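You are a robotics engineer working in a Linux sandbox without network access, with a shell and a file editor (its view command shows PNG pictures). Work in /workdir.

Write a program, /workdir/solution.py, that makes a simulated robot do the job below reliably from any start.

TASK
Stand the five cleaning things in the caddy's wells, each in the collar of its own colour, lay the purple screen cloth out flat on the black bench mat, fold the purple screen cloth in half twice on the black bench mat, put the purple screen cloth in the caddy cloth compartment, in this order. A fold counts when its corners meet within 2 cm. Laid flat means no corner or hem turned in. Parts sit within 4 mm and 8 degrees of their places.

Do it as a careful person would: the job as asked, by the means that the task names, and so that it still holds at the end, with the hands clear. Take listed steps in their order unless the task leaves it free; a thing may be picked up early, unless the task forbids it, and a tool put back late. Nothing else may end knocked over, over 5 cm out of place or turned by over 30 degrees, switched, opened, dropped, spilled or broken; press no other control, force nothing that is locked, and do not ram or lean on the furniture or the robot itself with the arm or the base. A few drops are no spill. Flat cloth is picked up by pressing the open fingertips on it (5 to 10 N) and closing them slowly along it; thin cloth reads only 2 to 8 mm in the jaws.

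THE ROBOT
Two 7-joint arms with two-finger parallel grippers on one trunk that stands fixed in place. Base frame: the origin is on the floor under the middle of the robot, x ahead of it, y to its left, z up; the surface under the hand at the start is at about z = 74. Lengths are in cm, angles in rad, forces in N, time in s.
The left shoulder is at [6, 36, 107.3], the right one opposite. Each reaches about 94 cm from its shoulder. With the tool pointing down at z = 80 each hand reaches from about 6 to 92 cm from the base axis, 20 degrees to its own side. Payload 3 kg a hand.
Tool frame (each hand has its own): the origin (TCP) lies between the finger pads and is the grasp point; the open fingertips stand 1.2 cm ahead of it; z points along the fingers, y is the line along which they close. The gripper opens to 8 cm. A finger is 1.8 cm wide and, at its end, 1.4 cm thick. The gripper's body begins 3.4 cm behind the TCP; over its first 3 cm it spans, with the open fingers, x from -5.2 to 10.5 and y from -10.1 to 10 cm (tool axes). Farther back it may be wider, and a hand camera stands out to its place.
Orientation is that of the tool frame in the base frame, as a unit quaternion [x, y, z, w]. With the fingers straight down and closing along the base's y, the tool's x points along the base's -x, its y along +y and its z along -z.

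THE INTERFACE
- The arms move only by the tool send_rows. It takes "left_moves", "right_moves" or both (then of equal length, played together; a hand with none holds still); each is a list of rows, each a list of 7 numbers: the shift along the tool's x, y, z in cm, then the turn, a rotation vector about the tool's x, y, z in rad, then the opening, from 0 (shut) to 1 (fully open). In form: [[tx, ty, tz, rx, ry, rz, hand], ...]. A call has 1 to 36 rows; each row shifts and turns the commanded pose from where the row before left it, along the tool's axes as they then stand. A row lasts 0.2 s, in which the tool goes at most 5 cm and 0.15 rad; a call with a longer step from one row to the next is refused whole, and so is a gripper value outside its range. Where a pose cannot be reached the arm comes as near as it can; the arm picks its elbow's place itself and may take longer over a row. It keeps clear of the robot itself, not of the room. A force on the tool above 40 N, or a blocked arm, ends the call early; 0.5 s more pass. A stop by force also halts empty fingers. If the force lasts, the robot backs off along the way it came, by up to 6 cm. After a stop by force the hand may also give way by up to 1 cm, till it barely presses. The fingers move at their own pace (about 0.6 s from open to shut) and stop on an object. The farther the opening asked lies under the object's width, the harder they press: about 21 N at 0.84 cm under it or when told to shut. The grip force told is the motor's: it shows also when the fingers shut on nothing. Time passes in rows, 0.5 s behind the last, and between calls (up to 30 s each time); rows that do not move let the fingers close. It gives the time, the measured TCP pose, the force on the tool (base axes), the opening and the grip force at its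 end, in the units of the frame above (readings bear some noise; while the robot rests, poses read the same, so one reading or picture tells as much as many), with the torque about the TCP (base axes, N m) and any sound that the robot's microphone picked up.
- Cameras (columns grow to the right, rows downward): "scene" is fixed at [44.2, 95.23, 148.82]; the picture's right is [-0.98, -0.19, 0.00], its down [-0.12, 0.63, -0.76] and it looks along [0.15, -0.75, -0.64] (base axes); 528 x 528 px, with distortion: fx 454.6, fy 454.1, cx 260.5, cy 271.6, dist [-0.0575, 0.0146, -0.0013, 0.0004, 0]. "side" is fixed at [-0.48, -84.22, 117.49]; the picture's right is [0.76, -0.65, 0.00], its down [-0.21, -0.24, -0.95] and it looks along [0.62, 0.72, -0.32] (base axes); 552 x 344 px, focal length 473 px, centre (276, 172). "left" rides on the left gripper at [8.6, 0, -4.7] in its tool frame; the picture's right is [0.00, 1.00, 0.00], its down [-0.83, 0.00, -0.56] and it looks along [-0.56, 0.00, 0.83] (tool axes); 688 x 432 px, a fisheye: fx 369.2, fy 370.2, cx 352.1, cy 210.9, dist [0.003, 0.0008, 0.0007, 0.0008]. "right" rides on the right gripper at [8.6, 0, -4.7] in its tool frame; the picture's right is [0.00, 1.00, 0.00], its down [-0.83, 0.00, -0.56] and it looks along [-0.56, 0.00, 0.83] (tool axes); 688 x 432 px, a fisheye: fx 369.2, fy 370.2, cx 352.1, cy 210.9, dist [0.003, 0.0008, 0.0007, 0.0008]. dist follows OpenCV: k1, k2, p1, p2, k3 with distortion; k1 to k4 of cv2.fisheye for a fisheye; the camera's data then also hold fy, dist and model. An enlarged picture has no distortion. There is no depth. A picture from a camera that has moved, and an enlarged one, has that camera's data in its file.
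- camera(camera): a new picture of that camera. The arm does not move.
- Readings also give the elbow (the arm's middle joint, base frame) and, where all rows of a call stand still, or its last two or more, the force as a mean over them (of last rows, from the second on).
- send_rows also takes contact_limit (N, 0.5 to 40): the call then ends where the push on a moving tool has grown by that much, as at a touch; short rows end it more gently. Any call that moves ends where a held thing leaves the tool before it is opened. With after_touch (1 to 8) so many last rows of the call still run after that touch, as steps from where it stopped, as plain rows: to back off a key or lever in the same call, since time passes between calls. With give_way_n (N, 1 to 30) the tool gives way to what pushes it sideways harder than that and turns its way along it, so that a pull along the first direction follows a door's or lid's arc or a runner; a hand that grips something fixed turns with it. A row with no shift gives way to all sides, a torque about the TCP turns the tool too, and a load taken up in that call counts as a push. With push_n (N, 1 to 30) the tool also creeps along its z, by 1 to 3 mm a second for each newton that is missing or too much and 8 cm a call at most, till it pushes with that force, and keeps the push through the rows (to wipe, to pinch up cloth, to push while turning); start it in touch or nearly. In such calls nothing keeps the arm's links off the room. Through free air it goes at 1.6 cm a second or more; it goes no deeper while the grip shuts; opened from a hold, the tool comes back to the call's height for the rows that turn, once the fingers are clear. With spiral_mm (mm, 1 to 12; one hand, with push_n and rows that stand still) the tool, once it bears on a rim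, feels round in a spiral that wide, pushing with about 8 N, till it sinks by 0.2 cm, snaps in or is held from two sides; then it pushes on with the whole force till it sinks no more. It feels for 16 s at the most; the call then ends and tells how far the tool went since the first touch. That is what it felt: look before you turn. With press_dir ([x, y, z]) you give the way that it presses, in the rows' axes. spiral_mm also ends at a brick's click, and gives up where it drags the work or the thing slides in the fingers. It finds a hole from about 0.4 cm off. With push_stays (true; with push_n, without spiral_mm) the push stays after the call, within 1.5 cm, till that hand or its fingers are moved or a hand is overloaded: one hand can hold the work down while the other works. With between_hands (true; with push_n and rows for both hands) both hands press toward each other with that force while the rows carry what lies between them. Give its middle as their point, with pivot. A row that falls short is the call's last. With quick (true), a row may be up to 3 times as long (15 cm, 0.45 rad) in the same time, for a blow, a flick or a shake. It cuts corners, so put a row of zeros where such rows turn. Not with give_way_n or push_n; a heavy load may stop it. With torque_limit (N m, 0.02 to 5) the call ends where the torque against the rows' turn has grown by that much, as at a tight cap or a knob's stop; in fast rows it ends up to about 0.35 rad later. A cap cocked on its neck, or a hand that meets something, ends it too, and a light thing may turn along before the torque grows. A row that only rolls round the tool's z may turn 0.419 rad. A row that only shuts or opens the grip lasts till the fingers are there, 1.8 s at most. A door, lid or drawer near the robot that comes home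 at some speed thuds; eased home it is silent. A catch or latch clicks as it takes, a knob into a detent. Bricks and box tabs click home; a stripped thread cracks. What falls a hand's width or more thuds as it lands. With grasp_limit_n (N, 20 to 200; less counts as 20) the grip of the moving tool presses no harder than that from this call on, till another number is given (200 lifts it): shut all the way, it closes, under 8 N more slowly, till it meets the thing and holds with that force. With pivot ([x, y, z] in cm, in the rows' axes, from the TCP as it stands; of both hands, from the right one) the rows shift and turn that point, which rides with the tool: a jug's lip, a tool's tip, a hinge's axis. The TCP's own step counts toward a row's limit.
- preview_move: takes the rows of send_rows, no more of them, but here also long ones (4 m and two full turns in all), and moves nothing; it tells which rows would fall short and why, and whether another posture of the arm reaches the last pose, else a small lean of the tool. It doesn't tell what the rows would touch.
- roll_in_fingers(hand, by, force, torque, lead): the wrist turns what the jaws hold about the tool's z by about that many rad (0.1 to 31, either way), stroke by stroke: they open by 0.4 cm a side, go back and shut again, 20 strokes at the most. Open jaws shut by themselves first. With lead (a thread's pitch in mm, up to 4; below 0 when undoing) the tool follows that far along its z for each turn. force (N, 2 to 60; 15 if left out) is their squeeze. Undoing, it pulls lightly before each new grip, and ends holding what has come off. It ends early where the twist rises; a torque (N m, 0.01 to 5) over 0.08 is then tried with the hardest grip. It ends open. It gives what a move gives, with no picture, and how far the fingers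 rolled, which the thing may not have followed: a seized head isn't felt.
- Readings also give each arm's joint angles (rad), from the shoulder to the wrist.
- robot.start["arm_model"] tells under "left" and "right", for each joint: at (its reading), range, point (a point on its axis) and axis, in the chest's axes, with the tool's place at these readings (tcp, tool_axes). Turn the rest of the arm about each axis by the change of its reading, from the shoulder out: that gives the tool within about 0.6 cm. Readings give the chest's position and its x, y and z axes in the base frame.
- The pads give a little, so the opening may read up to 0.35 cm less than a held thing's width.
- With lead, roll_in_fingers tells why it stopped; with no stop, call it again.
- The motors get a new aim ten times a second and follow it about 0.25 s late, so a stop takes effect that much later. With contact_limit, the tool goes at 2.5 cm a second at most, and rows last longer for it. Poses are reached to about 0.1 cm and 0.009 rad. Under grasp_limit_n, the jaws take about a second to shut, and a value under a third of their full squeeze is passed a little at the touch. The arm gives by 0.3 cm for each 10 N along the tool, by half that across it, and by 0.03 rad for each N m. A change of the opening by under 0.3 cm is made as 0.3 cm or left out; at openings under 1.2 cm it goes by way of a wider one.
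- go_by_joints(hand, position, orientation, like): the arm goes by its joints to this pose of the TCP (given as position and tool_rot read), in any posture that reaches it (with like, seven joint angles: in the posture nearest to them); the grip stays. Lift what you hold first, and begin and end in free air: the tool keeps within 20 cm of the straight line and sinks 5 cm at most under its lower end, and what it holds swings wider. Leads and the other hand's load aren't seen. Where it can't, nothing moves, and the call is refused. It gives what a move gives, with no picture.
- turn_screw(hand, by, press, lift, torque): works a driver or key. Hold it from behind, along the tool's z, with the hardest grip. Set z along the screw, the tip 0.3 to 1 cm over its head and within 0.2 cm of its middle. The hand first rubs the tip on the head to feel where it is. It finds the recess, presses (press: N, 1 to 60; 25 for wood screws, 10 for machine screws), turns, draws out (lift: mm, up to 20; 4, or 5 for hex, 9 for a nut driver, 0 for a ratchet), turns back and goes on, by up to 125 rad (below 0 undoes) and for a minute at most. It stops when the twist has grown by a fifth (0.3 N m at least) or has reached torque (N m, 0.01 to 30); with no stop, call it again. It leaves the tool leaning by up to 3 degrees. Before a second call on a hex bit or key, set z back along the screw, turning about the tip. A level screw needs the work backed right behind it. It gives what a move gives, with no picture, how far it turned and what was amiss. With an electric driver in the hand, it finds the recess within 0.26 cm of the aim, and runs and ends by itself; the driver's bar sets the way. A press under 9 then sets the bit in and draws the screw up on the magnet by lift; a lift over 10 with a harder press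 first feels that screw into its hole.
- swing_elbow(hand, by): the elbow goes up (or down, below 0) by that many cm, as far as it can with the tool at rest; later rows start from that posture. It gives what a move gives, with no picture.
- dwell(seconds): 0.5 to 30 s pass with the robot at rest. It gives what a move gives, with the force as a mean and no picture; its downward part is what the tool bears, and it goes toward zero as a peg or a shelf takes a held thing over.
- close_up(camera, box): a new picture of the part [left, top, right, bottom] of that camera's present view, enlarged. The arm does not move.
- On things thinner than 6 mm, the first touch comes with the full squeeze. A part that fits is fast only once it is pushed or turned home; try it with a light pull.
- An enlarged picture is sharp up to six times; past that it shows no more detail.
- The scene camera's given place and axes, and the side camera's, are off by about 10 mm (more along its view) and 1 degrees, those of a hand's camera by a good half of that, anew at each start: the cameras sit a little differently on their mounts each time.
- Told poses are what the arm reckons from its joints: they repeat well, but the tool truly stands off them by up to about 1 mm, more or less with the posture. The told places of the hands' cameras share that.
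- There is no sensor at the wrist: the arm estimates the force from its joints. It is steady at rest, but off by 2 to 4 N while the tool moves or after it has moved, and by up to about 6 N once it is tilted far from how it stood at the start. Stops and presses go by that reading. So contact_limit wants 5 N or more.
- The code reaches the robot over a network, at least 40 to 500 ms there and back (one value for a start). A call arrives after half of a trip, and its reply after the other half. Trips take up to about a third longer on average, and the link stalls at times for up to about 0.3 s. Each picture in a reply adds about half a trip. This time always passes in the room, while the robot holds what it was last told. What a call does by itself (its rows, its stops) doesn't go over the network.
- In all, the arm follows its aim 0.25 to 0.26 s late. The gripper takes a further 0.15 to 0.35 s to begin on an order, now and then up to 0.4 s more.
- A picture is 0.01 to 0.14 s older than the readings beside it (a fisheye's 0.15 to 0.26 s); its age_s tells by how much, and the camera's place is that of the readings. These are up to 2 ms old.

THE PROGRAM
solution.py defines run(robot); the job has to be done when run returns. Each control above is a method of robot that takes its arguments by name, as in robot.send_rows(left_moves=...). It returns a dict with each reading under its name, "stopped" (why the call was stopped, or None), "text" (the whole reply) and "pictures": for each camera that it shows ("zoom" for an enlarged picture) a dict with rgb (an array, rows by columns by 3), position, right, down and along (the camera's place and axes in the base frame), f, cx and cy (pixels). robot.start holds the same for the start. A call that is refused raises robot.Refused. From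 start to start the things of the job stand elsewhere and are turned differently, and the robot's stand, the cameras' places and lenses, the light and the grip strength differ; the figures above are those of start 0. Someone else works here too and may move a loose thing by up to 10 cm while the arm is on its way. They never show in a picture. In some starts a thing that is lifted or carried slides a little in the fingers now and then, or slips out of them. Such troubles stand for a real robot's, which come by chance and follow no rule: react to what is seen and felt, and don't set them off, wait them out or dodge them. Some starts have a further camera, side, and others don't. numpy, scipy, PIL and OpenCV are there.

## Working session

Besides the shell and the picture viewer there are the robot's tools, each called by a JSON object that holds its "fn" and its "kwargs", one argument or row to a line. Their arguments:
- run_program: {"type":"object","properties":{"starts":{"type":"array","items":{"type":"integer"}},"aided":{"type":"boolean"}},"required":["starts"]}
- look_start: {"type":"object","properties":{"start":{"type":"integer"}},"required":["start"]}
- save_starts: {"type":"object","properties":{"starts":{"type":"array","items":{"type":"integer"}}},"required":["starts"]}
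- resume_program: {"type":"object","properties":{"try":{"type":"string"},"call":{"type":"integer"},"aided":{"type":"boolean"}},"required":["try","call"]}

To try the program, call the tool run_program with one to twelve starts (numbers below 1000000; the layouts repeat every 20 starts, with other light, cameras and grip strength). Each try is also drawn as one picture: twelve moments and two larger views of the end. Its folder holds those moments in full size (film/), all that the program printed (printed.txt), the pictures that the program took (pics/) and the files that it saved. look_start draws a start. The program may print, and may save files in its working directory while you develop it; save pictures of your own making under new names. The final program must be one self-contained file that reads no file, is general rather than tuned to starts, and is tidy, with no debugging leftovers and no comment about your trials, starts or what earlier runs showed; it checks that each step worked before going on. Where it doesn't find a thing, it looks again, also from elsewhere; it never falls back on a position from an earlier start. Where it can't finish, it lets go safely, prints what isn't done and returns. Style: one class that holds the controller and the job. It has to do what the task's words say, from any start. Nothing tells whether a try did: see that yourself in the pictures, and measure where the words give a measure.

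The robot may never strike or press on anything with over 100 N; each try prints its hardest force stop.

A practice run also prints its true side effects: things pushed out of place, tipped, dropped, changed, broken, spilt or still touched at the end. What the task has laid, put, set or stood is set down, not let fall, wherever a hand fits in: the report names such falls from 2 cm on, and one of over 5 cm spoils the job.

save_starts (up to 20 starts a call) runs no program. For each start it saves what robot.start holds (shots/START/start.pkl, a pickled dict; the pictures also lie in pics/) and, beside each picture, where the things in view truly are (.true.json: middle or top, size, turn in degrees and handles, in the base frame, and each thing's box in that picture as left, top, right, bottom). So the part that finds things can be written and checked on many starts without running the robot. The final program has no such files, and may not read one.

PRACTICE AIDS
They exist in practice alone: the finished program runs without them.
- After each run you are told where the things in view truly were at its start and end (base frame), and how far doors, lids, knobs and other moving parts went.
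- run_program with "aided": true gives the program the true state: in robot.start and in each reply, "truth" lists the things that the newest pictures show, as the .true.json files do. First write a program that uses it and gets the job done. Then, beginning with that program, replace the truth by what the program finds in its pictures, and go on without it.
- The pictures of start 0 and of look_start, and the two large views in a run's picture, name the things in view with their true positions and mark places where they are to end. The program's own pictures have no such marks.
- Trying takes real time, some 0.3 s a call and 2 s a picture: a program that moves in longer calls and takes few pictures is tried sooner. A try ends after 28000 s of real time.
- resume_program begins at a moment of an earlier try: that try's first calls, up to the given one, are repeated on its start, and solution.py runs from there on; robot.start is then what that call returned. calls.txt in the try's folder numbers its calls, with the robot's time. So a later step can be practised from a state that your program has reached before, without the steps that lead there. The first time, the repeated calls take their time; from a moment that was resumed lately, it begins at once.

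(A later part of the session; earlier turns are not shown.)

```bash
cd /workdir && cat src/50_stock.py
```

```text
    # ------------------------------------------------------------------ keeping clear

    def surface(self, thing, foot, axis):
        """Points on the surface of a thing."""
        levels, radii = np.array(thing.shape).T
        heights = np.linspace(0, levels[-1], 9)
        across = self.unit(np.cross(axis, [0.6, 0.8, 0.1]))
        ring = self.heading(np.arange(0, 360, 45)).T @ [across, np.cross(axis, across)]
        return (foot + heights[:, None, None] * axis + np.interp(heights, levels, radii)[:, None, None] * ring).reshape(-1, 3)

    def fixtures(self):
        """Points on the wall, on the caddy's rim and on the leaflet that leans behind it."""
        y, z = (a.ravel() for a in np.meshgrid(np.arange(-60.0, 70.0, 2.0), np.arange(0.0, 28.0, 2.0)))
        wall = np.column_stack([self.on_mat(np.full_like(y, WALL), y), BENCH + z])
        near = np.abs(y) < 36
        leaflet = np.column_stack([self.placed(self.caddy, WELL_ROW + 4.9 + 0.5 * z[near], y[near]), BENCH + z[near]])
        span = np.linspace(-0.5, 0.5, 26)
        rim = [self.placed(self.caddy, *(CADDY * np.column_stack(np.broadcast_arrays(x, y))).T)
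               for x, y in ((span, -0.5), (span, 0.5), (-0.5, span), (0.5, span), (0.28, span))]
        return np.vstack([wall, leaflet, self.at_height(np.vstack(rim), COLLAR_TOP)])

    def neighbours(self, name):
        return {other: self.surface(THINGS[other], seen.foot, seen.axis) for other, seen in self.seen.items() if other != name}

    def clearance(self, position, stance, gap, points):
        """Distance from the points, and from the bench, to a hand whose fingers stand gap apart."""
        axes = self.tool(*stance)
        local = (points - position) @ axes
        boxes = (([-5.2, -10.1, -25.0], [10.5, 10.1, -3.4]), ([-0.9, -gap / 2 - 1.5, -3.4], [0.9, gap / 2 + 1.5, TIP]))
        beyond = [np.maximum(low - local, local - high) for low, high in np.array(boxes)]
        distance = min(np.min(np.linalg.norm(np.maximum(b, 0), axis=1) + np.minimum(b.max(1), 0), initial=50) for b in beyond)
        return min(distance, position[2] - self.hang(stance) - BENCH)

    def hang(self, stance):
        """How far the gripper's body reaches below the TCP."""
        corners = np.array([[x, y, -3.4] for x in (-5.2, 10.5) for y in (-10.1, 10.1)])
        return -(corners @ self.tool(*stance)[2]).min()

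    def grip(self, thing, found, stance):
        """The TCP's place for holding a thing, and the thing's width there. It is held near its top, but by
        its middle where it lies and the hand is upright."""
        if found.standing:
            return found.foot + thing.grip * UP, thing.width
        length, (upright, lean) = thing.shape[-1][0], self.heading(abs(stance[1]))
        level = min(thing.grip, length - 1.2) if lean else length / 2
        point = found.foot + level * found.axis
        low = found.foot[2] - thing.shape[0][1] + TIP * upright + 0.9 * lean + 0.25 - point[2]
        width = thing.width if lean else 2 * np.interp(level, *np.array(thing.shape).T)
        return point - self.tool(*stance)[:, 2] * max(low, 0.0) / upright, width

    def stances(self, hand, thing, found):
        """The stances in which a hand might take a thing, each with how awkward it is."""
        if found.standing:
            return [((yaw, pitch), pitch / 25 + abs(yaw) / 400) for pitch in (8, 20, 32, 44) for yaw in range(-90, 91, 15)]
        middle, heading = self.azimuth(hand, found.foot) - SIDE[hand] * 45, self.bearing(found.axis)
        yaws = [self.easy_yaw(hand, found.foot, heading + turn) for turn in (0, 180)]
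        stances = [((yaw, 0), 2 + abs(yaw - middle) / 200) for yaw in yaws]
        ends = found.foot + np.outer([-1.0, thing.painted + 1.0], found.axis)
        plain = self.within(self.mat, ends, MAT / 2).all() and found.foot[2] < BENCH + thing.shape[0][1] + 0.2
        return stances + [((yaws[0], -42), 0.0)] * bool(plain and -135 < SIDE[hand] * (yaws[0] - middle) < 105)

    def grasps(self, hand, name, found):
        """Stances for taking a thing, best first, each with the thing that is in its way or None."""
        others, fixed = self.neighbours(name), self.fixtures()
        options = []
        for stance, awkward in self.stances(hand, THINGS[name], found):
            position, width = self.grip(THINGS[name], found, stance)
            room = {key: self.clearance(position, stance, width + 2.4, points)
                    for key, points in (*others.items(), ("fixtures", fixed))}
            tightest = min(room, key=room.get)
            if self.reaches(hand, position, stance, 1.0) and (room["fixtures"] > 0.5 or stance[1] == 0):
                cloth = self.clearance(position, stance, width + 2.4, self.heap)
                merit = min(room[tightest], 1.2) + 0.15 * min(cloth, 1.0) - awkward + 5 * (room[tightest] > 0.4)
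                options.append((merit, stance, tightest if room[tightest] < 0.4 and tightest in others else None))
        return [option[1:] for option in sorted(options, key=lambda option: -option[0])]

    def free_spot(self, held, pitch):
        """The place on the mat, within reach of both hands, that is farthest from everything else.
        A hand that leans far forward can only do so at some distance from its shoulder."""
        taken = np.vstack([self.fixtures(), self.heap, *self.neighbours(held.name).values()])[:, :2]
        spots = np.array([self.on_mat(x, y) for x in np.arange(-14.0, 9.0, 2.0) for y in np.arange(-22.0, 22.0, 2.0)])
        spots = spots[(np.abs(spots[:, 1]) < 15) & (spots[:, 0] > 44) & (spots[:, 0] < 72)]
        spots = spots[np.linalg.norm(spots - self.shoulder[held.hand][:2], axis=1) > (68 if pitch > 30 else 0)]
        room = np.linalg.norm(spots[:, None] - taken, axis=2).min(1)
        return self.at_height(spots[np.argmax(np.minimum(room, 13) + 0.05 * spots[:, 1] - 0.04 * spots[:, 0])], BENCH)

    # ------------------------------------------------------------------ finding, taking and setting down

    def scan(self, hand):
        """Take a picture and note the things that it shows well."""
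        view = self.look(hand)
        for name in THINGS:
            found = None if name in self.stocked else self.find_thing(view, name, self.last_place.get(name))
            if found and (name not in self.seen or found.score > 0.75):
                self.seen[name] = found
        return view

    def note_heap(self, view):
        """Keep a rough dome over the crumpled cloth, to stay clear of it."""
        low, cell = self.on_mat(-30, -62), 1.0
        mask, seen = self.from_above(view, self.coloured(view, PURPLE), low, low + [60, 124], cell, BENCH + 3)
        depth = ndimage.distance_transform_edt(ndimage.binary_fill_holes(mask * seen)) * cell
        if np.count_nonzero(depth) > 60:
            self.heap = np.column_stack([low + np.argwhere(depth) * cell, BENCH + np.minimum(2.5 + 1.5 * depth[depth > 0], 9.5)])

    def outlooks(self, near):
        """Poses from which the hands' cameras see the whole bench, those nearest to a point first."""
        poses = [(hand, np.array([*self.on_mat(x, SIDE[hand] * y), 98.0]), (SIDE[hand] * yaw, 0)) for hand in HANDS
                 for x, y, yaw in ((-16, 30, 75), (-22, 42, 0), (-6, 44, 0), (2, 24, 50), (-14, 50, -60),
                                   (-20, 10, 0), (-4, 14, 0), (-10, 12, -60))]
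        poses = [pose for pose in poses if self.reaches(*pose)]
        return sorted(poses, key=lambda pose: np.linalg.norm(pose[1][:2] + 9 * self.heading(pose[2][0]) - near[:2]))

    def look_out(self, hand, position, stance):
        self.use(hand)
        self.travel(hand, position, stance, 1.0)
        self.note_heap(self.scan(hand))

    def search(self, name, near):
        """Look over the bench until a thing is found."""
        for outlook in self.outlooks(near):
            if name not in self.seen:
                self.look_out(*outlook)
        self.check(name in self.seen, f"the {name} was not found")

    def pick(self, hand, name, stance):
        """Grip a thing where it is seen to be. Returns its foot and axis in the tool's axes, or None."""
        thing, expected = THINGS[name], self.seen.pop(name)
        position, width = self.grip(thing, expected, stance)
        opening, level = (width + 2.4) / 8, 87.0 + max(self.hang(stance), TIP)
        back = (level - position[2]) * np.tan(np.radians(max(stance[1], 0))) * self.heading(stance[0])
        self.use(hand)
        self.travel(hand, self.at_height(position[:2] - back, level), stance, opening)
        self.scan(hand)
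        found = self.seen.get(name)
        if not found or found.axis @ expected.axis < 0.9 or np.linalg.norm(found.foot - expected.foot) > 1.5:
            return None
        if not found.standing:
            stance = (stance[0] + self.wrap(self.bearing(found.axis) - stance[0], 180), stance[1])
        position = self.grip(thing, found, stance)[0]
        top = self.at_height(position, self.surface(thing, found.foot, found.axis)[:, 2].max() + TIP + 1.0)
        stopped = (self.move(step=2.0, **{hand: [(self.at_height(position, level), stance), (top,)]})
                   or self.go(hand, position, stance, step=0.5, rest=1, options={"contact_limit": 8}))
        if found.standing:
            found = self.find_thing(self.look(hand), name, found.foot)
        if not stopped and found and found.standing == expected.standing:
            goal = self.grip(thing, found, stance)[0]
            if np.linalg.norm(goal - position) < 0.9 and self.settle(hand, goal, stance):
                self.move(**{hand: [(None, None, (width + 0.8) / 8), (None, None, 0.0)]}, rest=4)
                if abs(self.width(hand) - width) < max(0.5, 0.3 * width):
                    axes = self.orientation(hand)
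                    return SimpleNamespace(name=name, hand=hand, foot=(found.foot - self.position(hand)) @ axes, axis=found.axis @ axes)
        self.let_go(hand, opening)
        return None

    def let_go(self, hand, opening):
        """Open the fingers a little and lift the hand straight off."""
        self.held = None
        self.move(**{hand: [(None, None, opening)]}, rest=3)
        self.go(hand, self.at_height(self.position(hand), 87.0 + max(self.hang(self.stance(hand)), TIP)), step=1.5)

    def holding(self, hand, held):
        return self.opening[hand] == 0 and self.width(hand) > 0.4 * THINGS[held.name].width

    def check_grip(self, hand, held, view):
        """Measure anew how a thing sits in the fingers; returns whether it was seen there."""
        axes, position = self.orientation(hand), self.position(hand)

        def pose_of(values):
            turn = Rotation.from_rotvec([values[3], values[4], 0.0])
            return position + axes @ (turn.apply(held.foot) + values[:3]), axes @ turn.apply(held.axis)

        values, agree = self.fit_pose([view], THINGS[held.name], pose_of, np.zeros(5), np.array([0.3, 0.5, 0.1, 5.0, 1.0]),
                                      (0.8, 0.5, 0.3, 0.2))
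        if agree > 0.4:
            foot, axis = pose_of(values)
            held.foot, held.axis = (foot - position) @ axes, axis @ axes
        return agree > 0.4

    def hand_for(self, held, foot, stance):
        """Where the TCP has to be for the held thing's foot to be at this point."""
        return foot - self.tool(*stance) @ held.foot

    def carry(self, hand, held, route, stance):
        """Carry a thing along a route, no higher than is needed; returns whether it is still held."""
        thing, start, first = THINGS[held.name], self.position(hand), self.stance(hand)
        foot = self.foot_of(hand, held)
        points = np.vstack([self.fixtures(), self.heap, *self.neighbours(held.name).values()])
        corners = np.array([foot, *route])[:, :2]
        way = np.vstack([np.linspace(a, b, 16) for a, b in zip(corners, corners[1:])])
        close = np.linalg.norm(points[:, None, :2] - way, axis=2).min(1) < max(r for _, r in thing.shape) + 1.5
        level = max(route[-1][2], np.max(points[close, 2], initial=BENCH) + 1.2)
        stances = [*np.linspace(first, [*stance, 0.0][:3], 16), *[stance] * (len(way) - 16)]
        while level < 86 and min(self.clearance(self.hand_for(held, self.at_height(spot, level), s), s, thing.width, points)
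                                 for spot, s in zip(way[1:], stances[1:])) < 0.8:
            level += 1.0
        path = [(self.hand_for(held, self.at_height(spot, level), stance), stance) for spot in route]
        stopped = (self.go(hand, start + (level - foot[2]) * UP, step=1.0)
                   or self.move(step=2.5, turn=6.0, rest=1, **{hand: [*path, (self.hand_for(held, route[-1], stance),)]}))
        return not stopped and self.holding(hand, held)

    def lower(self, hand, held, level, step):
        """Lower the held thing's foot to a level or until it touches; returns the height that it reached."""
        for limit in (6, 8):
            height = self.foot_of(hand, held)[2]
            if height > level + 0.75 and not self.go(hand, self.position(hand) - (height - level) * UP, step=step,
                                                     options={"contact_limit": limit}):
                break
        return self.foot_of(hand, held)[2]

    def foot_of(self, hand, held):
        return self.position(hand) + self.orientation(hand) @ held.foot

    def turn(self, hand, held):
        """Lift a thing that lay. A leaning hand turns it upright; an upright hand turns its top to the robot, for a leaning one."""
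        (yaw, pitch, _), heading = self.stance(hand), self.bearing(self.orientation(hand) @ held.axis)
        pitch = pitch + 90 if pitch < -20 else 0
        spot = self.at_height(self.free_spot(held, pitch), 97.0)
        stance = (0 if pitch else self.easy_yaw(hand, spot, yaw + 180 - heading), pitch)
        if not self.go(hand, self.at_height(self.position(hand), 97.0), step=1.2):
            self.go(hand, spot, stance, step=2.5, turn=6.0, rest=1)
        if pitch:
            self.check_grip(hand, held, self.look(hand))

    def set_down(self, hand, held):
        """Stand the held thing on a free part of the mat, or lay it there where it is held level."""
        thing, stance, axis = THINGS[held.name], self.stance(hand), self.orientation(hand) @ held.axis
        goal = SimpleNamespace(foot=self.free_spot(held, stance[1]), axis=UP, standing=axis[2] > 0.7)
        if goal.standing:
            pitch = np.degrees(np.arctan2(-held.axis[0], -held.axis[2]))
            while self.hang((0, pitch)) > -held.foot @ held.axis - 0.4 and pitch > 36:
                pitch -= 1
            stance = (next((s[0] for s, _ in self.grasps(hand, held.name, goal) if abs(s[1] - pitch) < 9), 0), pitch)
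        else:
            goal.axis, goal.foot = axis, self.at_height(goal.foot - axis * thing.shape[-1][0] / 2, BENCH + thing.shape[0][1])
        if self.carry(hand, held, [goal.foot + 1.5 * UP], stance):
            if goal.standing:
                self.check_grip(hand, held, self.look(hand))
            self.lower(hand, held, goal.foot[2] - 0.4, 0.2)
        goal.foot = self.at_height(self.foot_of(hand, held), goal.foot[2])
        self.seen[held.name] = goal
        self.let_go(hand, (self.width(hand) + 1.6) / 8)

    # ------------------------------------------------------------------ stocking the caddy

    def insert(self, held):
        """Stand the thing that the left hand holds in its well; returns whether it went in."""
        thing, stance = THINGS[held.name], (self.caddy[2], self.stance("left")[1])
        hover = COLLAR_TOP + 0.9
        route = [self.at_height(self.placed(self.caddy, WELL_ROW - back, thing.well), hover) for back in (7.0, 0.0)]
        if not self.carry("left", held, route, stance):
            return False
        for nudge in ((0, 0), (0.2, 0), (-0.2, 0), (0, 0.2), (0, -0.2)):
            view = self.look("left")
            if not self.fit_caddy(view) or not self.check_grip("left", held, view):
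                return False
            goal = self.at_height(self.well(thing) + nudge, COLLAR_TOP + 0.4)
            self.settle("left", self.hand_for(held, goal, stance), stance)
            if (self.lower("left", held, COLLAR_TOP - 0.8, 0.1) < COLLAR_TOP - 0.55
                    and self.lower("left", held, WELL_FLOOR - 0.3, 0.2) < WELL_FLOOR + 0.8):
                self.let_go("left", (self.width("left") + 0.7) / 8)
                return self.seated(self.look("left"), thing)
            self.go("left", self.hand_for(held, self.at_height(goal, hover), stance), step=0.5, rest=1)
        return False

    def locate_caddy(self):
        """Find the caddy beside the mat and note which things stand in their wells."""
        self.use("left")
        for x, y, z in ((3, 42.5, 92), (0, 36, 94), (-4, 48, 94), (-8, 42.5, 96)):
            self.travel("left", np.array([*self.on_mat(x, y), z]), (0, 5), 1.0)
            view = self.look("left")
            if self.find_caddy(view):
                break
        else:
            raise Unfinished("the caddy was not found")
        for name in list(self.stocked):
            self.seen[name].foot = self.at_height(self.well(THINGS[name]), WELL_FLOOR)
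            if not self.seated(view, THINGS[name]):
                self.stocked.remove(name)
                del self.seen[name]

    def advance(self, name, shift=False):
        """Do the next thing that brings a thing nearer to its well, or (shift) only out of the way."""
        self.search(name, self.last_place.get(name, self.mat))
        found = self.seen[name]
        self.last_place[name] = found.foot
        hand = "left" if found.foot[1] > -18 else "right"
        options = self.grasps(hand, name, found)
        self.check(options, f"the {name} is out of reach")
        blocker = options[0][1]
        if blocker and blocker not in self.stocked and not shift:
            return self.advance(blocker, True)
        stances = [stance for stance, other in options if other == blocker]
        stance = stances[self.misses // 2 % len(stances)]
        held = self.held = self.pick(hand, name, stance)
        self.misses = 0 if held else self.misses + 1
        if not held:
            return
        direct = found.standing and hand == "left" and not shift and stance[1] < 25
        if direct and self.insert(held):
            self.stocked.append(name)
            self.seen[name] = SimpleNamespace(foot=self.at_height(self.well(THINGS[name]), WELL_FLOOR), axis=UP, standing=True)
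            return
        if not found.standing:
            self.turn(hand, held)
        if self.holding(hand, held):
            self.set_down(hand, held)
        else:
            self.last_place[name] = self.foot_of(hand, held)
            self.let_go(hand, 0.5)
        if direct:
            self.locate_caddy()

    def find_things(self):
        self.locate_caddy()
        for side in SIDE.values():
            self.look_out(*self.outlooks(self.on_mat(-20, 42 * side))[0])
        for name in THINGS:
            self.search(name, self.mat)

    def stock_caddy(self):
        for _ in range(40):
            missing = [name for name in THINGS if name not in self.stocked]
            if not missing:
                return
            self.advance(missing[0])
        raise Unfinished("not all things could be stood in their wells")
```

```bash
cd /workdir && cat src/60_clothsee.py src/70_cloth.py
```

```text
    # ------------------------------------------------------------------ seeing the cloth

    def cloth_shape(self, views, height=BENCH + 0.1):
        """The cloth's outline on the bench, counter-clockwise and evenly spaced, or None."""
        low = self.on_mat(-32, -62)
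        cloth = clear = False
        for view in views:
            mask, seen = self.from_above(view, self.coloured(view, PURPLE).astype(np.float32), low, low + [64, 130], CELL, height)
            cloth, clear = cloth | (seen & (mask > 0.5)), clear | (seen & (mask <= 0.5))
        mask = ndimage.binary_opening(ndimage.binary_closing(cloth & ~clear, iterations=2))
        contours, _ = cv2.findContours(mask.astype(np.uint8), cv2.RETR_EXTERNAL, cv2.CHAIN_APPROX_NONE)
        contour = max(contours, key=cv2.contourArea, default=None)
        if contour is None or cv2.contourArea(contour) * CELL ** 2 < 6:
            return None
        cells = contour[:, 0, ::-1]
        points = ndimage.gaussian_filter1d(low + cells * CELL, 1.2, axis=0, mode="wrap")
        if cv2.contourArea(points.astype(np.float32), oriented=True) < 0:
            points, cells = points[::-1], cells[::-1]
        sure = ~ndimage.binary_dilation(~(cloth | clear), iterations=3)[tuple(cells.T)]
        run = np.r_[0, np.cumsum(np.linalg.norm(np.diff(points, axis=0), axis=1))]
        even = np.arange(0, run[-1], CELL)
        points = np.column_stack([np.interp(even, run, column) for column in points.T])
        shape = SimpleNamespace(points=points, sure=np.interp(even, run, sure) > 0.99,
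                                area=cv2.contourArea(contour) * CELL ** 2, middle=low + np.argwhere(mask).mean(0) * CELL)
        shape.corners = self.corners(shape)
        return shape

    def corners(self, shape):
        """The outline's pointed places, each with its two edges and how far it is from a flat right angle."""
        points, reach = shape.points, int(2.5 / CELL)
        before, after = points - np.roll(points, reach, 0), np.roll(points, -reach, 0) - points
        turn = np.degrees(np.arctan2(before[:, 0] * after[:, 1] - before[:, 1] * after[:, 0], np.sum(before * after, 1)))
        found = []
        for k in np.flatnonzero((turn == ndimage.maximum_filter1d(turn, 2 * reach, mode="wrap")) & (turn > 35)):
            arcs = [(k + way * np.arange(int(0.7 / CELL), int(4.5 / CELL))) % len(points) for way in (1, -1)]
            if not shape.sure[np.r_[k, arcs[0][:12], arcs[1][:12]]].all():
                continue
            middles = np.array([points[arc].mean(0) for arc in arcs])
            edges = np.array([np.linalg.svd(points[arc] - middle)[2][0] for arc, middle in zip(arcs, middles)])
            edges *= np.sign(np.sum(edges * (middles - points[k]), 1))[:, None]
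            normals = edges[:, ::-1] * [-1, 1]
            angle = np.degrees(np.arccos(np.clip(edges[0] @ edges[1], -1, 1)))
            if not 15 < angle < 150:
                continue
            tip = np.linalg.solve(normals, np.sum(normals * middles, 1))
            waviness = max(np.std((points[arc] - middle) @ normal) for arc, middle, normal in zip(arcs, middles, normals))
            blunt = np.linalg.norm(points - tip, axis=1).min()
            found.append(SimpleNamespace(tip=tip if blunt < 0.6 else points[k], edges=edges, inward=self.unit(edges.sum(0)),
                                         angle=angle, index=k, flaw=abs(angle - 88) / 20 + waviness / 0.15 + blunt / 0.6))
        return found

    def rectangle(self, shape):
        """The least rectangle round an outline: its size and how much of it is filled; also the four
        points where the cloth's hems would meet, and how far the outline stays from each of them."""
        box = cv2.boxPoints(cv2.minAreaRect(shape.points.astype(np.float32))).astype(float)
        ends = box[np.argsort(box @ self.heading(self.mat[2]))].reshape(2, 2, 2)
        corners = np.array([end[np.argsort(-end[:, 1])] for end in ends])
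        depth, width = corners[1, 0] - corners[0, 0], corners[0, 0] - corners[0, 1]
        size = np.linalg.norm([depth, width], axis=1)
        tips = []
        for corner in corners.reshape(4, 2):
            ways = self.unit([depth, width])
            ways *= np.sign(ways @ (box.mean(0) - corner))[:, None]
            local = (shape.points - corner) @ ways.T
            hems = [local[(np.abs(local[:, 1 - k] - 5.5) < 2) & (local[:, k] < size[k] / 2), k] for k in (0, 1)]
            tips.append(corner + [np.median(hem) if len(hem) else 0.0 for hem in hems] @ ways)
        return SimpleNamespace(tips=np.array(tips), size=size, inward=self.unit(depth), leftward=self.unit(width),
                               middle=box.mean(0), filled=shape.area / size.prod(), shape=shape,
                               gaps=cdist(tips, shape.points).min(1))

    def side(self, box, way):
        """The middle of that side of a rectangle's cloth which faces a way."""
        offsets = box.shape.points - box.middle
        return box.middle + way * np.median((offsets @ way)[(np.abs(offsets @ [-way[1], way[0]]) < 3.5) & (offsets @ way > 0)])

    def form(self, box, slack=0.0):
        """1, 2 or 3 where a rectangle is the cloth laid flat, neatly folded once or neatly folded twice; else 0."""
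        for form, size, over, filled, gap in ((1, (CLOTH, CLOTH), 2.4, 0.945, 1.1),
                                              (2, (CLOTH / 2, CLOTH), 1.5, 0.935, 1.2),
                                              (3, (CLOTH / 2, CLOTH / 2), 2.3, 0.88, 1.8)):
            excess = box.size - size
            if -0.5 < excess.min() and excess.max() < over and box.filled > filled - slack / 100 and box.gaps.max() < gap + slack:
                return form
        return 0

    def hems(self, view, point, inward):
        """Where the lower and the upper hem of the folded cloth lie, measured inward from a point.
        The lower one is the cloth's outline; the upper one shows as a thin dark line."""
        depth, across = np.arange(-2.0, 4.5, 0.04), np.linspace(-1.4, 1.4, 15)
        pixels = self.project(view, self.at_height(self.placed([*point, self.bearing(inward)], *np.meshgrid(depth, across)), BENCH + 0.1))
        tint = self.sample(self.tint(view, PURPLE), pixels).mean(0)
        lower = depth[np.argmax(tint > 0.3 * np.percentile(tint, 80))]
        groove = ndimage.gaussian_filter(np.log(self.sample(self.grey(view), pixels) + 5), (0.7, 1.8), order=(0, 2))
        lines = depth[np.argmax(groove * (np.abs(depth - lower - 1.6) < 1.3), axis=1)]
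        upper = np.median(lines)
        return lower, upper if np.mean(np.abs(lines - upper) < 0.3) > 0.6 else lower

    def trailing(self, shape, direction):
        """The well formed corner that lies farthest in a direction, or else the outline's farthest point."""
        tip = shape.points[np.argmax(shape.points @ direction)]
        inward = self.bearing(shape.points[np.linalg.norm(shape.points - tip, axis=1) < 6].mean(0) - tip)
        blunt = SimpleNamespace(tip=tip, edges=self.heading(inward + np.array([-45, 45])).T, angle=90, flaw=3.5)
        corners = [c for c in shape.corners if c.tip @ direction > tip @ direction - 4 and c.angle < 125]
        return max([*corners, blunt], key=lambda c: c.tip @ direction - 2 * c.flaw)

    def hem_ends(self, shape):
        """Two clean corners with a whole hem between them, the one for the left hand first, or None."""
        options = []
        for a, b in ((a, b) for a in shape.corners for b in shape.corners if max(a.flaw, b.flaw) < 2.0):
            way, line = self.unit(a.tip - b.tip), self.bearing(a.tip - b.tip)
            if (-2.4 < np.linalg.norm(a.tip - b.tip) - CLOTH < 1.5 and min(np.max(a.edges @ -way), np.max(b.edges @ way)) > 0.95
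                    and -15 < line < 140 and self.can_pinch("left", a.tip) and self.can_pinch("right", b.tip)):
                options.append((a.flaw + b.flaw + abs(line - 90) / 60 + 1.5 * np.argmax(a.edges @ -way), (a, b)))
        return min(options, key=lambda option: option[0])[1] if options else None

    # ------------------------------------------------------------------ handling the cloth

    def spot(self, depth, across=0.0, height=BENCH):
        """A point at a depth from the bench's front edge, across from the lane that both hands reach well."""
        return self.at_height(self.on_mat(depth - FRONT, np.clip(-self.mat[1] - 2, -8.0, 4.0) + across), height)

    def leaning(self, yaw, lean, toward):
        """The stance at a yaw in which the fingers lean toward a bearing."""
        return (yaw, *(lean * self.heading(toward - yaw)))

    def pose_at(self, hand, position, yaw):
        """A position with the stance at this yaw that leans least and still reaches it."""
        stances = [self.leaning(yaw, lean, self.azimuth(hand, position)) for lean in (0, 4, -4, 8, -8, 12, -12, 16, 20)]
        return np.array(position, float), next((s for s in stances if self.reaches(hand, position, s, 0.7)), stances[0])

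    def can_pinch(self, hand, point):
        return self.reaches(hand, self.at_height(point, BENCH + TIP), (self.azimuth(hand, point), 0), 0.5)

    def overlook(self, hand, point, height=40.0):
        """The cloth's outline, seen from nearly straight above a point, or None."""
        for pitch in (-25, -15, -5, 5, 15):
            sight = self.heading(pitch + 27)
            eye = self.at_height(point, BENCH) + height * np.array([-sight[1], 0, sight[0]])
            position = eye - self.tool(0, pitch) @ [8.6, 0, -4.7]
            if self.reaches(hand, position, (0, pitch), 1.0):
                break
        self.travel(hand, position, (0, pitch), 0.2)
        return self.cloth_shape([self.look(hand)])

    def find_cloth(self, height=46.0):
        """The cloth's outline, looked for first where it was left and then all over the bench."""
        for place in (self.cloth_place, self.spot(21), self.on_mat(-3, -41), self.on_mat(-3, 35)):
            shape = None
            for _ in range(0 if place is None else 3):
                hand = "left" if place[1] > self.spot(21, 6)[1] else "right"
                self.use(hand)
                shape = self.overlook(hand, place, height)
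                if not shape or shape.sure.mean() > 0.99:
                    break
                place, height = shape.middle, 46.0
            if shape:
                self.cloth_place = shape.middle
                return shape
        raise Unfinished("the cloth was not found")

    def has_cloth(self, *hands):
        return all(0.07 < self.width(hand) < 1.5 and self.opening[hand] == 0 for hand in hands)

    def apart(self):
        return float(np.linalg.norm(self.position("left") - self.position("right")))

    def hover(self, poses, gap):
        """Bring one or both hands over their poses; two of them turn before they come near each other."""
        if len(poses) == 2:
            self.move(**{h: [(self.at_height(p, 92.0) + [0, SIDE[h] * max(17 - abs(p[1] - self.spot(0)[1]), 0), 0], s, gap / 8)]
                         for h, (p, s) in poses.items()})
        self.move(**{h: [(self.at_height(p, 89.0), s, gap / 8)] for h, (p, s) in poses.items()})

    def touch(self, poses, gap, force):
        """Set the fingertips of one or both hands, gap apart, down on the cloth."""
        self.move(step=2.0, **{h: [(self.at_height(p, BENCH + 4.8), s, gap / 8)] for h, (p, s) in poses.items()})
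        self.check(all(self.arrived(h, self.at_height(p, BENCH + 4.8), s, 0.6) for h, (p, s) in poses.items()),
                   "a hand did not reach the cloth")
        self.move(step=0.8, options={"contact_limit": 8}, **{h: [(self.at_height(p, BENCH + TIP + 0.65),)] for h, (p, _) in poses.items()})
        self.send({h: [[0.0] * 6 + [gap / 8]] * 2 for h in poses}, push_n=force)

    def gather(self, hands, gap, end, force, toward=(0.0, 0.0)):
        """Close the pressed fingertips slowly from gap to end; the finger on the side `toward` stays in place."""
        for _ in range(3):
            gaps = np.r_[gap, np.arange(gap - 0.4, max(end, 1.3), -0.4), [g for g in (0.9, 0.45) if end < g < gap], [end] * 4]
            ways = {h: self.at_height(toward, 0.0) @ self.orientation(h) / 2 for h in hands}
            rows = {h: [[*(ways[h] * shut).tolist(), 0.0, 0.0, 0.0, g / 8] for g, shut in zip(gaps, -np.diff(np.r_[gap, gaps]))]
                    for h in hands}
            if not self.send(rows, push_n=force):
                return
            gap = max(end, *(self.width(h) for h in hands))

    def pinch(self, poses, gap, force=7, toward=(0.0, 0.0)):
        """Pinch up the cloth with one or both hands; returns whether they hold it."""
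        self.touch(poses, gap, force)
        self.gather(poses, gap, 0.0, force, toward)
        self.move(step=0.6, rest=1, **{h: [(self.position(h) + 1.2 * UP, None, 0.0)] for h in poses})
        if self.has_cloth(*poses):
            return True
        self.release(*poses)
        return False

    def lift_off(self, *hands):
        self.move(step=2.0, **{h: [(self.at_height(self.position(h), max(89.0, self.position(h)[2])),)] for h in hands})

    def release(self, *hands, gap=4.0):
        """Open the fingers where they are and lift them off."""
        self.move(rest=3, **{h: [(None, None, gap / 8)] for h in hands})
        self.lift_off(*hands)

    def take(self, hand, corner, hem, along=1.3, across=3.2, gap=4.0):
        """Pinch the cloth at a corner, a little along one of its hems, closing along the other."""
        for attempt in range(3):
            yaw = self.easy_yaw(hand, corner.tip, self.bearing(corner.edges[hem]))
            if not -185 < SIDE[hand] * (yaw - self.azimuth(hand, corner.tip)) < 95:
                yaw -= 180 * np.sign(yaw)
            self.travel(hand, *self.pose_at(hand, self.at_height(corner.tip, 89.0), yaw), 0.2)
            shape = self.cloth_shape([self.look(hand)])
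            self.check(shape and cdist([corner.tip], shape.points).min() < 2.0, "the cloth's corner was not where it had been seen")
            corner = min((c for c in shape.corners if np.linalg.norm(c.tip - corner.tip) < 2.5), key=lambda c: c.flaw, default=corner)
            yaw += self.wrap(self.bearing(corner.edges[hem]) - yaw, 180)
            point = corner.tip + (along + 0.3 * attempt) * corner.edges[hem] + (across + 0.5 * attempt) * corner.edges[1 - hem]
            if self.pinch({hand: self.pose_at(hand, self.at_height(point, BENCH + 2), yaw)}, gap + 0.8 * attempt):
                return
        raise Unfinished("the cloth's corner could not be pinched")

    def tow(self, step=2.5, **paths):
        """Lead the held cloth along a path for each hand."""
        self.check(not self.move(step=step, rest=1, **paths) and self.has_cloth(*paths), "the cloth was lost on the way")

    def lead(self, hand, points, yaw, step=2.5):
        """Lead the cloth with one hand through points given as (depth, across, height)."""
        self.tow(step, **{hand: [self.pose_at(hand, self.spot(*point), yaw) for point in points]})

    def lead_both(self, points, apart, yaws=(-90, 90), step=2.5):
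        """The same with both hands side by side; the points are for the middle between them."""
        self.tow(step, **{hand: [self.pose_at(hand, self.spot(depth, across + SIDE[hand] * apart / 2, height), yaw)
                                 for depth, across, height in points] for hand, yaw in zip(HANDS, yaws)})

    def pause(self):
        """Let the hanging cloth come to rest."""
        self.call("dwell", seconds=1.5)

    def stretch(self, most):
        """Draw the hands apart until the cloth between them is taut; returns how far apart they are."""
        self.go("left", self.position("left") + [0, max(most - self.apart(), 0.1), 0], step=0.25, options={"contact_limit": 5})
        return self.apart()

    def let_down(self):
        """Lower whatever cloth the hands still hold onto the mat, let go, and take the hands away."""
        hands = [hand for hand in HANDS if self.has_cloth(hand)]
        if hands:
            middle = np.mean([self.position(hand) for hand in hands], axis=0)
            if middle[2] > 80 or middle[0] < self.spot(3)[0]:
                goal = self.spot(18, 0, 78.5)
                shifts = [self.at_height(goal, max(middle[2], 86.0)) - middle, goal - middle]
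                self.move(step=2.5, **{hand: [(self.position(hand) + shift,) for shift in shifts] for hand in hands})
                self.cloth_place = goal[:2]
            self.release(*hands)
        self.part()

    def part(self):
        """Lift both hands and take them to their own sides."""
        self.lift_off(*HANDS)
        if self.apart() < 34:
            self.move(**{h: [(self.position(h) + [0, SIDE[h] * 14, 3],)] for h in HANDS})

    # ------------------------------------------------------------------ laying the cloth out

    def toss(self, shape, attempt):
        """Take the cloth up at one place and trail it out on the mat, so that the corner farthest from there lies free."""
        reach = shape.points - shape.middle
        farthest = np.argmax(np.linalg.norm(reach, axis=1)) + attempt * len(reach) // 4
        point = shape.middle + reach[farthest % len(reach)] * (0.45 if shape.area > 420 else 0.2 if attempt else 0.0)
        hand = "right" if self.can_pinch("right", point) else "left"
        self.use(hand)
        pose = self.pose_at(hand, self.at_height(point, BENCH + 3.5), 0)
        self.travel(hand, self.at_height(pose[0], 90.0), pose[1], 0.75)
        self.go(hand, pose[0], step=1.0, options={"contact_limit": 6})
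        self.move(rest=3, **{hand: [(None, None, 0.0)]})
        self.check(self.has_cloth(hand) or self.pinch({hand: pose}, 5.0), "the cloth could not be taken up")
        self.cloth_place = self.spot(19, -6)[:2]
        start = -34 if hand == "right" else -10
        self.tow(3.0, **{hand: [self.pose_at(hand, point, 0) for point in (self.at_height(pose[0], 112.0), self.spot(19, start, 114.0))]})
        self.pause()
        self.lead(hand, [(19, start, 106.0), (19, 5, 80.0), (19, 11, 78.0)], 0, 3.0)
        self.release(hand)

    def free_corner(self, hand, point, way):
        shape = self.overlook(hand, point)
        self.check(shape, "the cloth was not where it had been laid")
        return self.trailing(shape, self.heading(way))

    def hold_across(self):
        """Get two opposite corners into the hands: trailed by one, the cloth shows the other at its end."""
        self.use("right")
        self.take("right", self.free_corner("right", self.spot(21, -10), -90), 1)
        self.cloth_place = self.spot(17, -16)[:2]
        across = self.position("right")[1] - self.spot(0)[1]
        self.lead("right", [(19, across / 2, 100.0), (17, 7, 121.0)], 135, 3.5)
        self.pause()
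        self.lead("right", [(17, 7, 118.5), (17, -2, 114.5), (17, -12, 109.0), (17, -35, 83.0), (17, -42, 77.5)], 135, 3.0)
        corner = self.free_corner("left", self.spot(17, -6), 90)
        self.check(np.linalg.norm(corner.tip - self.position("right")[:2]) > 33.5, "the opposite corner did not lie free")
        self.take("left", corner, 1, 1.5, 6.5)

    def hold_along(self):
        """Trail the cloth by its diagonal, which shows a third corner, and move the left hand to that one."""
        yaws = (self.stance("left")[0] + self.wrap(-45 - self.stance("left")[0], 180), 135)
        near = max(4.0, 36.0 - self.spot(0)[0])
        self.cloth_place = self.spot(near + 18)[:2]
        self.lead_both([(17, -10, 96.0), (near + 4, -1, 103.0)], np.clip(self.apart() - 4, 24, 28), yaws, 3.0)
        apart = self.stretch(40.0) - 1.2
        self.check(apart > 31.0, "the cloth was not held by opposite corners")
        self.pause()
        self.lead_both([(near + depth, -1, height) for depth, height in ((0, 102.0), (0, 98.5), (6, 95.5), (11, 91.5), (23, 80.0), (27, 78.0))],
                       apart, yaws)
        self.release("left")
        self.go("right", None, self.leaning(135, 24, 80))
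        corner = self.free_corner("left", self.spot(near + 14), 195)
        hem = self.position("right")[:2] - corner.tip
        self.check(21 < np.linalg.norm(hem) < 32, "no neighbouring corner lay free")
        self.take("left", corner, int(np.argmax(corner.edges @ hem)))

    def take_hem(self, ends):
        """Take two neighbouring corners, one in each hand, and turn the hem between them across the bench."""
        self.use("right")
        for hand, corner, other in (("right", ends[1], ends[0]), ("left", ends[0], ends[1])):
            self.take(hand, corner, int(np.argmax(corner.edges @ (other.tip - corner.tip))))
        line, middle = self.bearing(ends[0].tip - ends[1].tip), (self.position("left") + self.position("right")) / 2
        middles = np.linspace(self.at_height(middle, 92.0), self.spot(22, 0, 98.0), 6)
        self.tow_pair([self.pair(middle, turned, 25.0, 0, (12, 12)) for middle, turned in zip(middles, np.linspace(line, 90, 6))], 2.5)

    def lay(self):
        """Lay the cloth down toward the robot. Where enough of it lies on the mat, the hem that was held
        is let go over the bench's edge, where it unfolds."""
        self.cloth_place = self.spot(19)[:2]
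        self.lead_both([(22, 0, 98.0), (20, 0, 109.0)], np.clip(self.apart() - 2, 21, 22), step=3.0)
        apart = self.stretch(28.5) - 0.7
        self.check(apart > 22.0, "the cloth was not held by the ends of a hem")
        self.pause()
        self.lead_both([(34, 0, 109.0), (34, 0, 105.5), (27, 0, 102.0), (21, 0, 97.5), (6, 0, 82.0)], apart, step=2.0)
        view = self.look("left")
        band = [self.spot(depth, across) for depth in (17, 18, 19) for across in range(-9, 10)]
        self.check(np.mean(self.sample(self.coloured(view, PURPLE), self.project(view, band))) > 0.7, "the cloth did not hang open")
        self.lead_both([(5, 0, 81.0), (-3, 0, 77.5)], apart, step=2.0)
        self.release(*HANDS)
        self.use("right")
        shape = self.overlook("right", self.spot(15), 42.0)
        self.check(shape, "the cloth was not where it had been laid")
        self.draw_back(self.rectangle(shape))

    def draw_back(self, box):
        """Press on the cloth's far side and slide it back from the bench's edge onto the mat, which smooths it."""
        points = ndimage.gaussian_filter1d(box.shape.points, 2, axis=0, mode="wrap")
        places = {h: points[np.argmax(points @ [1.0, SIDE[h]])] - [2.4, SIDE[h] * 2.8] for h in HANDS}
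        spread = places["left"] - places["right"]
        if spread[1] < 22.5 or abs(spread[0]) > 8:
            far = np.median(points[points[:, 0] > points[:, 0].max() - 2], axis=0)
            places = {"left" if far[1] > self.spot(0)[1] else "right": far + 4 * self.unit(box.shape.middle - far)}
            self.use(*places)
        poses = {h: self.pose_at(h, self.at_height(place, BENCH + 2), -SIDE[h] * 30) for h, place in places.items()}
        self.hover(poses, 0.0)
        self.touch(poses, 0.0, 6.5)
        goals = {h: self.pose_at(h, [self.spot(35.0)[0], *self.position(h)[1:]], -SIDE[h] * 30) for h in poses}
        self.move(step=0.7, rest=1, options={"push_n": 6.5}, **{h: [goal] for h, goal in goals.items()})
        self.part()
        self.cloth_place = self.spot(22)[:2]

    def smooth(self, box):
        """Brush the corners that are curled in outward with a shut fingertip."""
        for tip in box.tips[box.gaps > 0.75]:
            hand, out = "left" if tip[1] > box.middle[1] else "right", self.unit(tip - box.middle)
            yaw = self.wrap(self.bearing(out) + SIDE[hand] * 20, 180) - SIDE[hand] * 20
            end, stance = self.pose_at(hand, self.at_height(tip, BENCH + TIP + 0.4), yaw)
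            start = end - 7.0 * self.at_height(out, 0.0)
            self.use(hand)
            self.travel(hand, start + 3 * UP, stance, 0.0)
            self.move(step=0.4, rest=2, options={"contact_limit": 8}, **{hand: [(start,), (end,)]})
            self.lift_off(hand)
```

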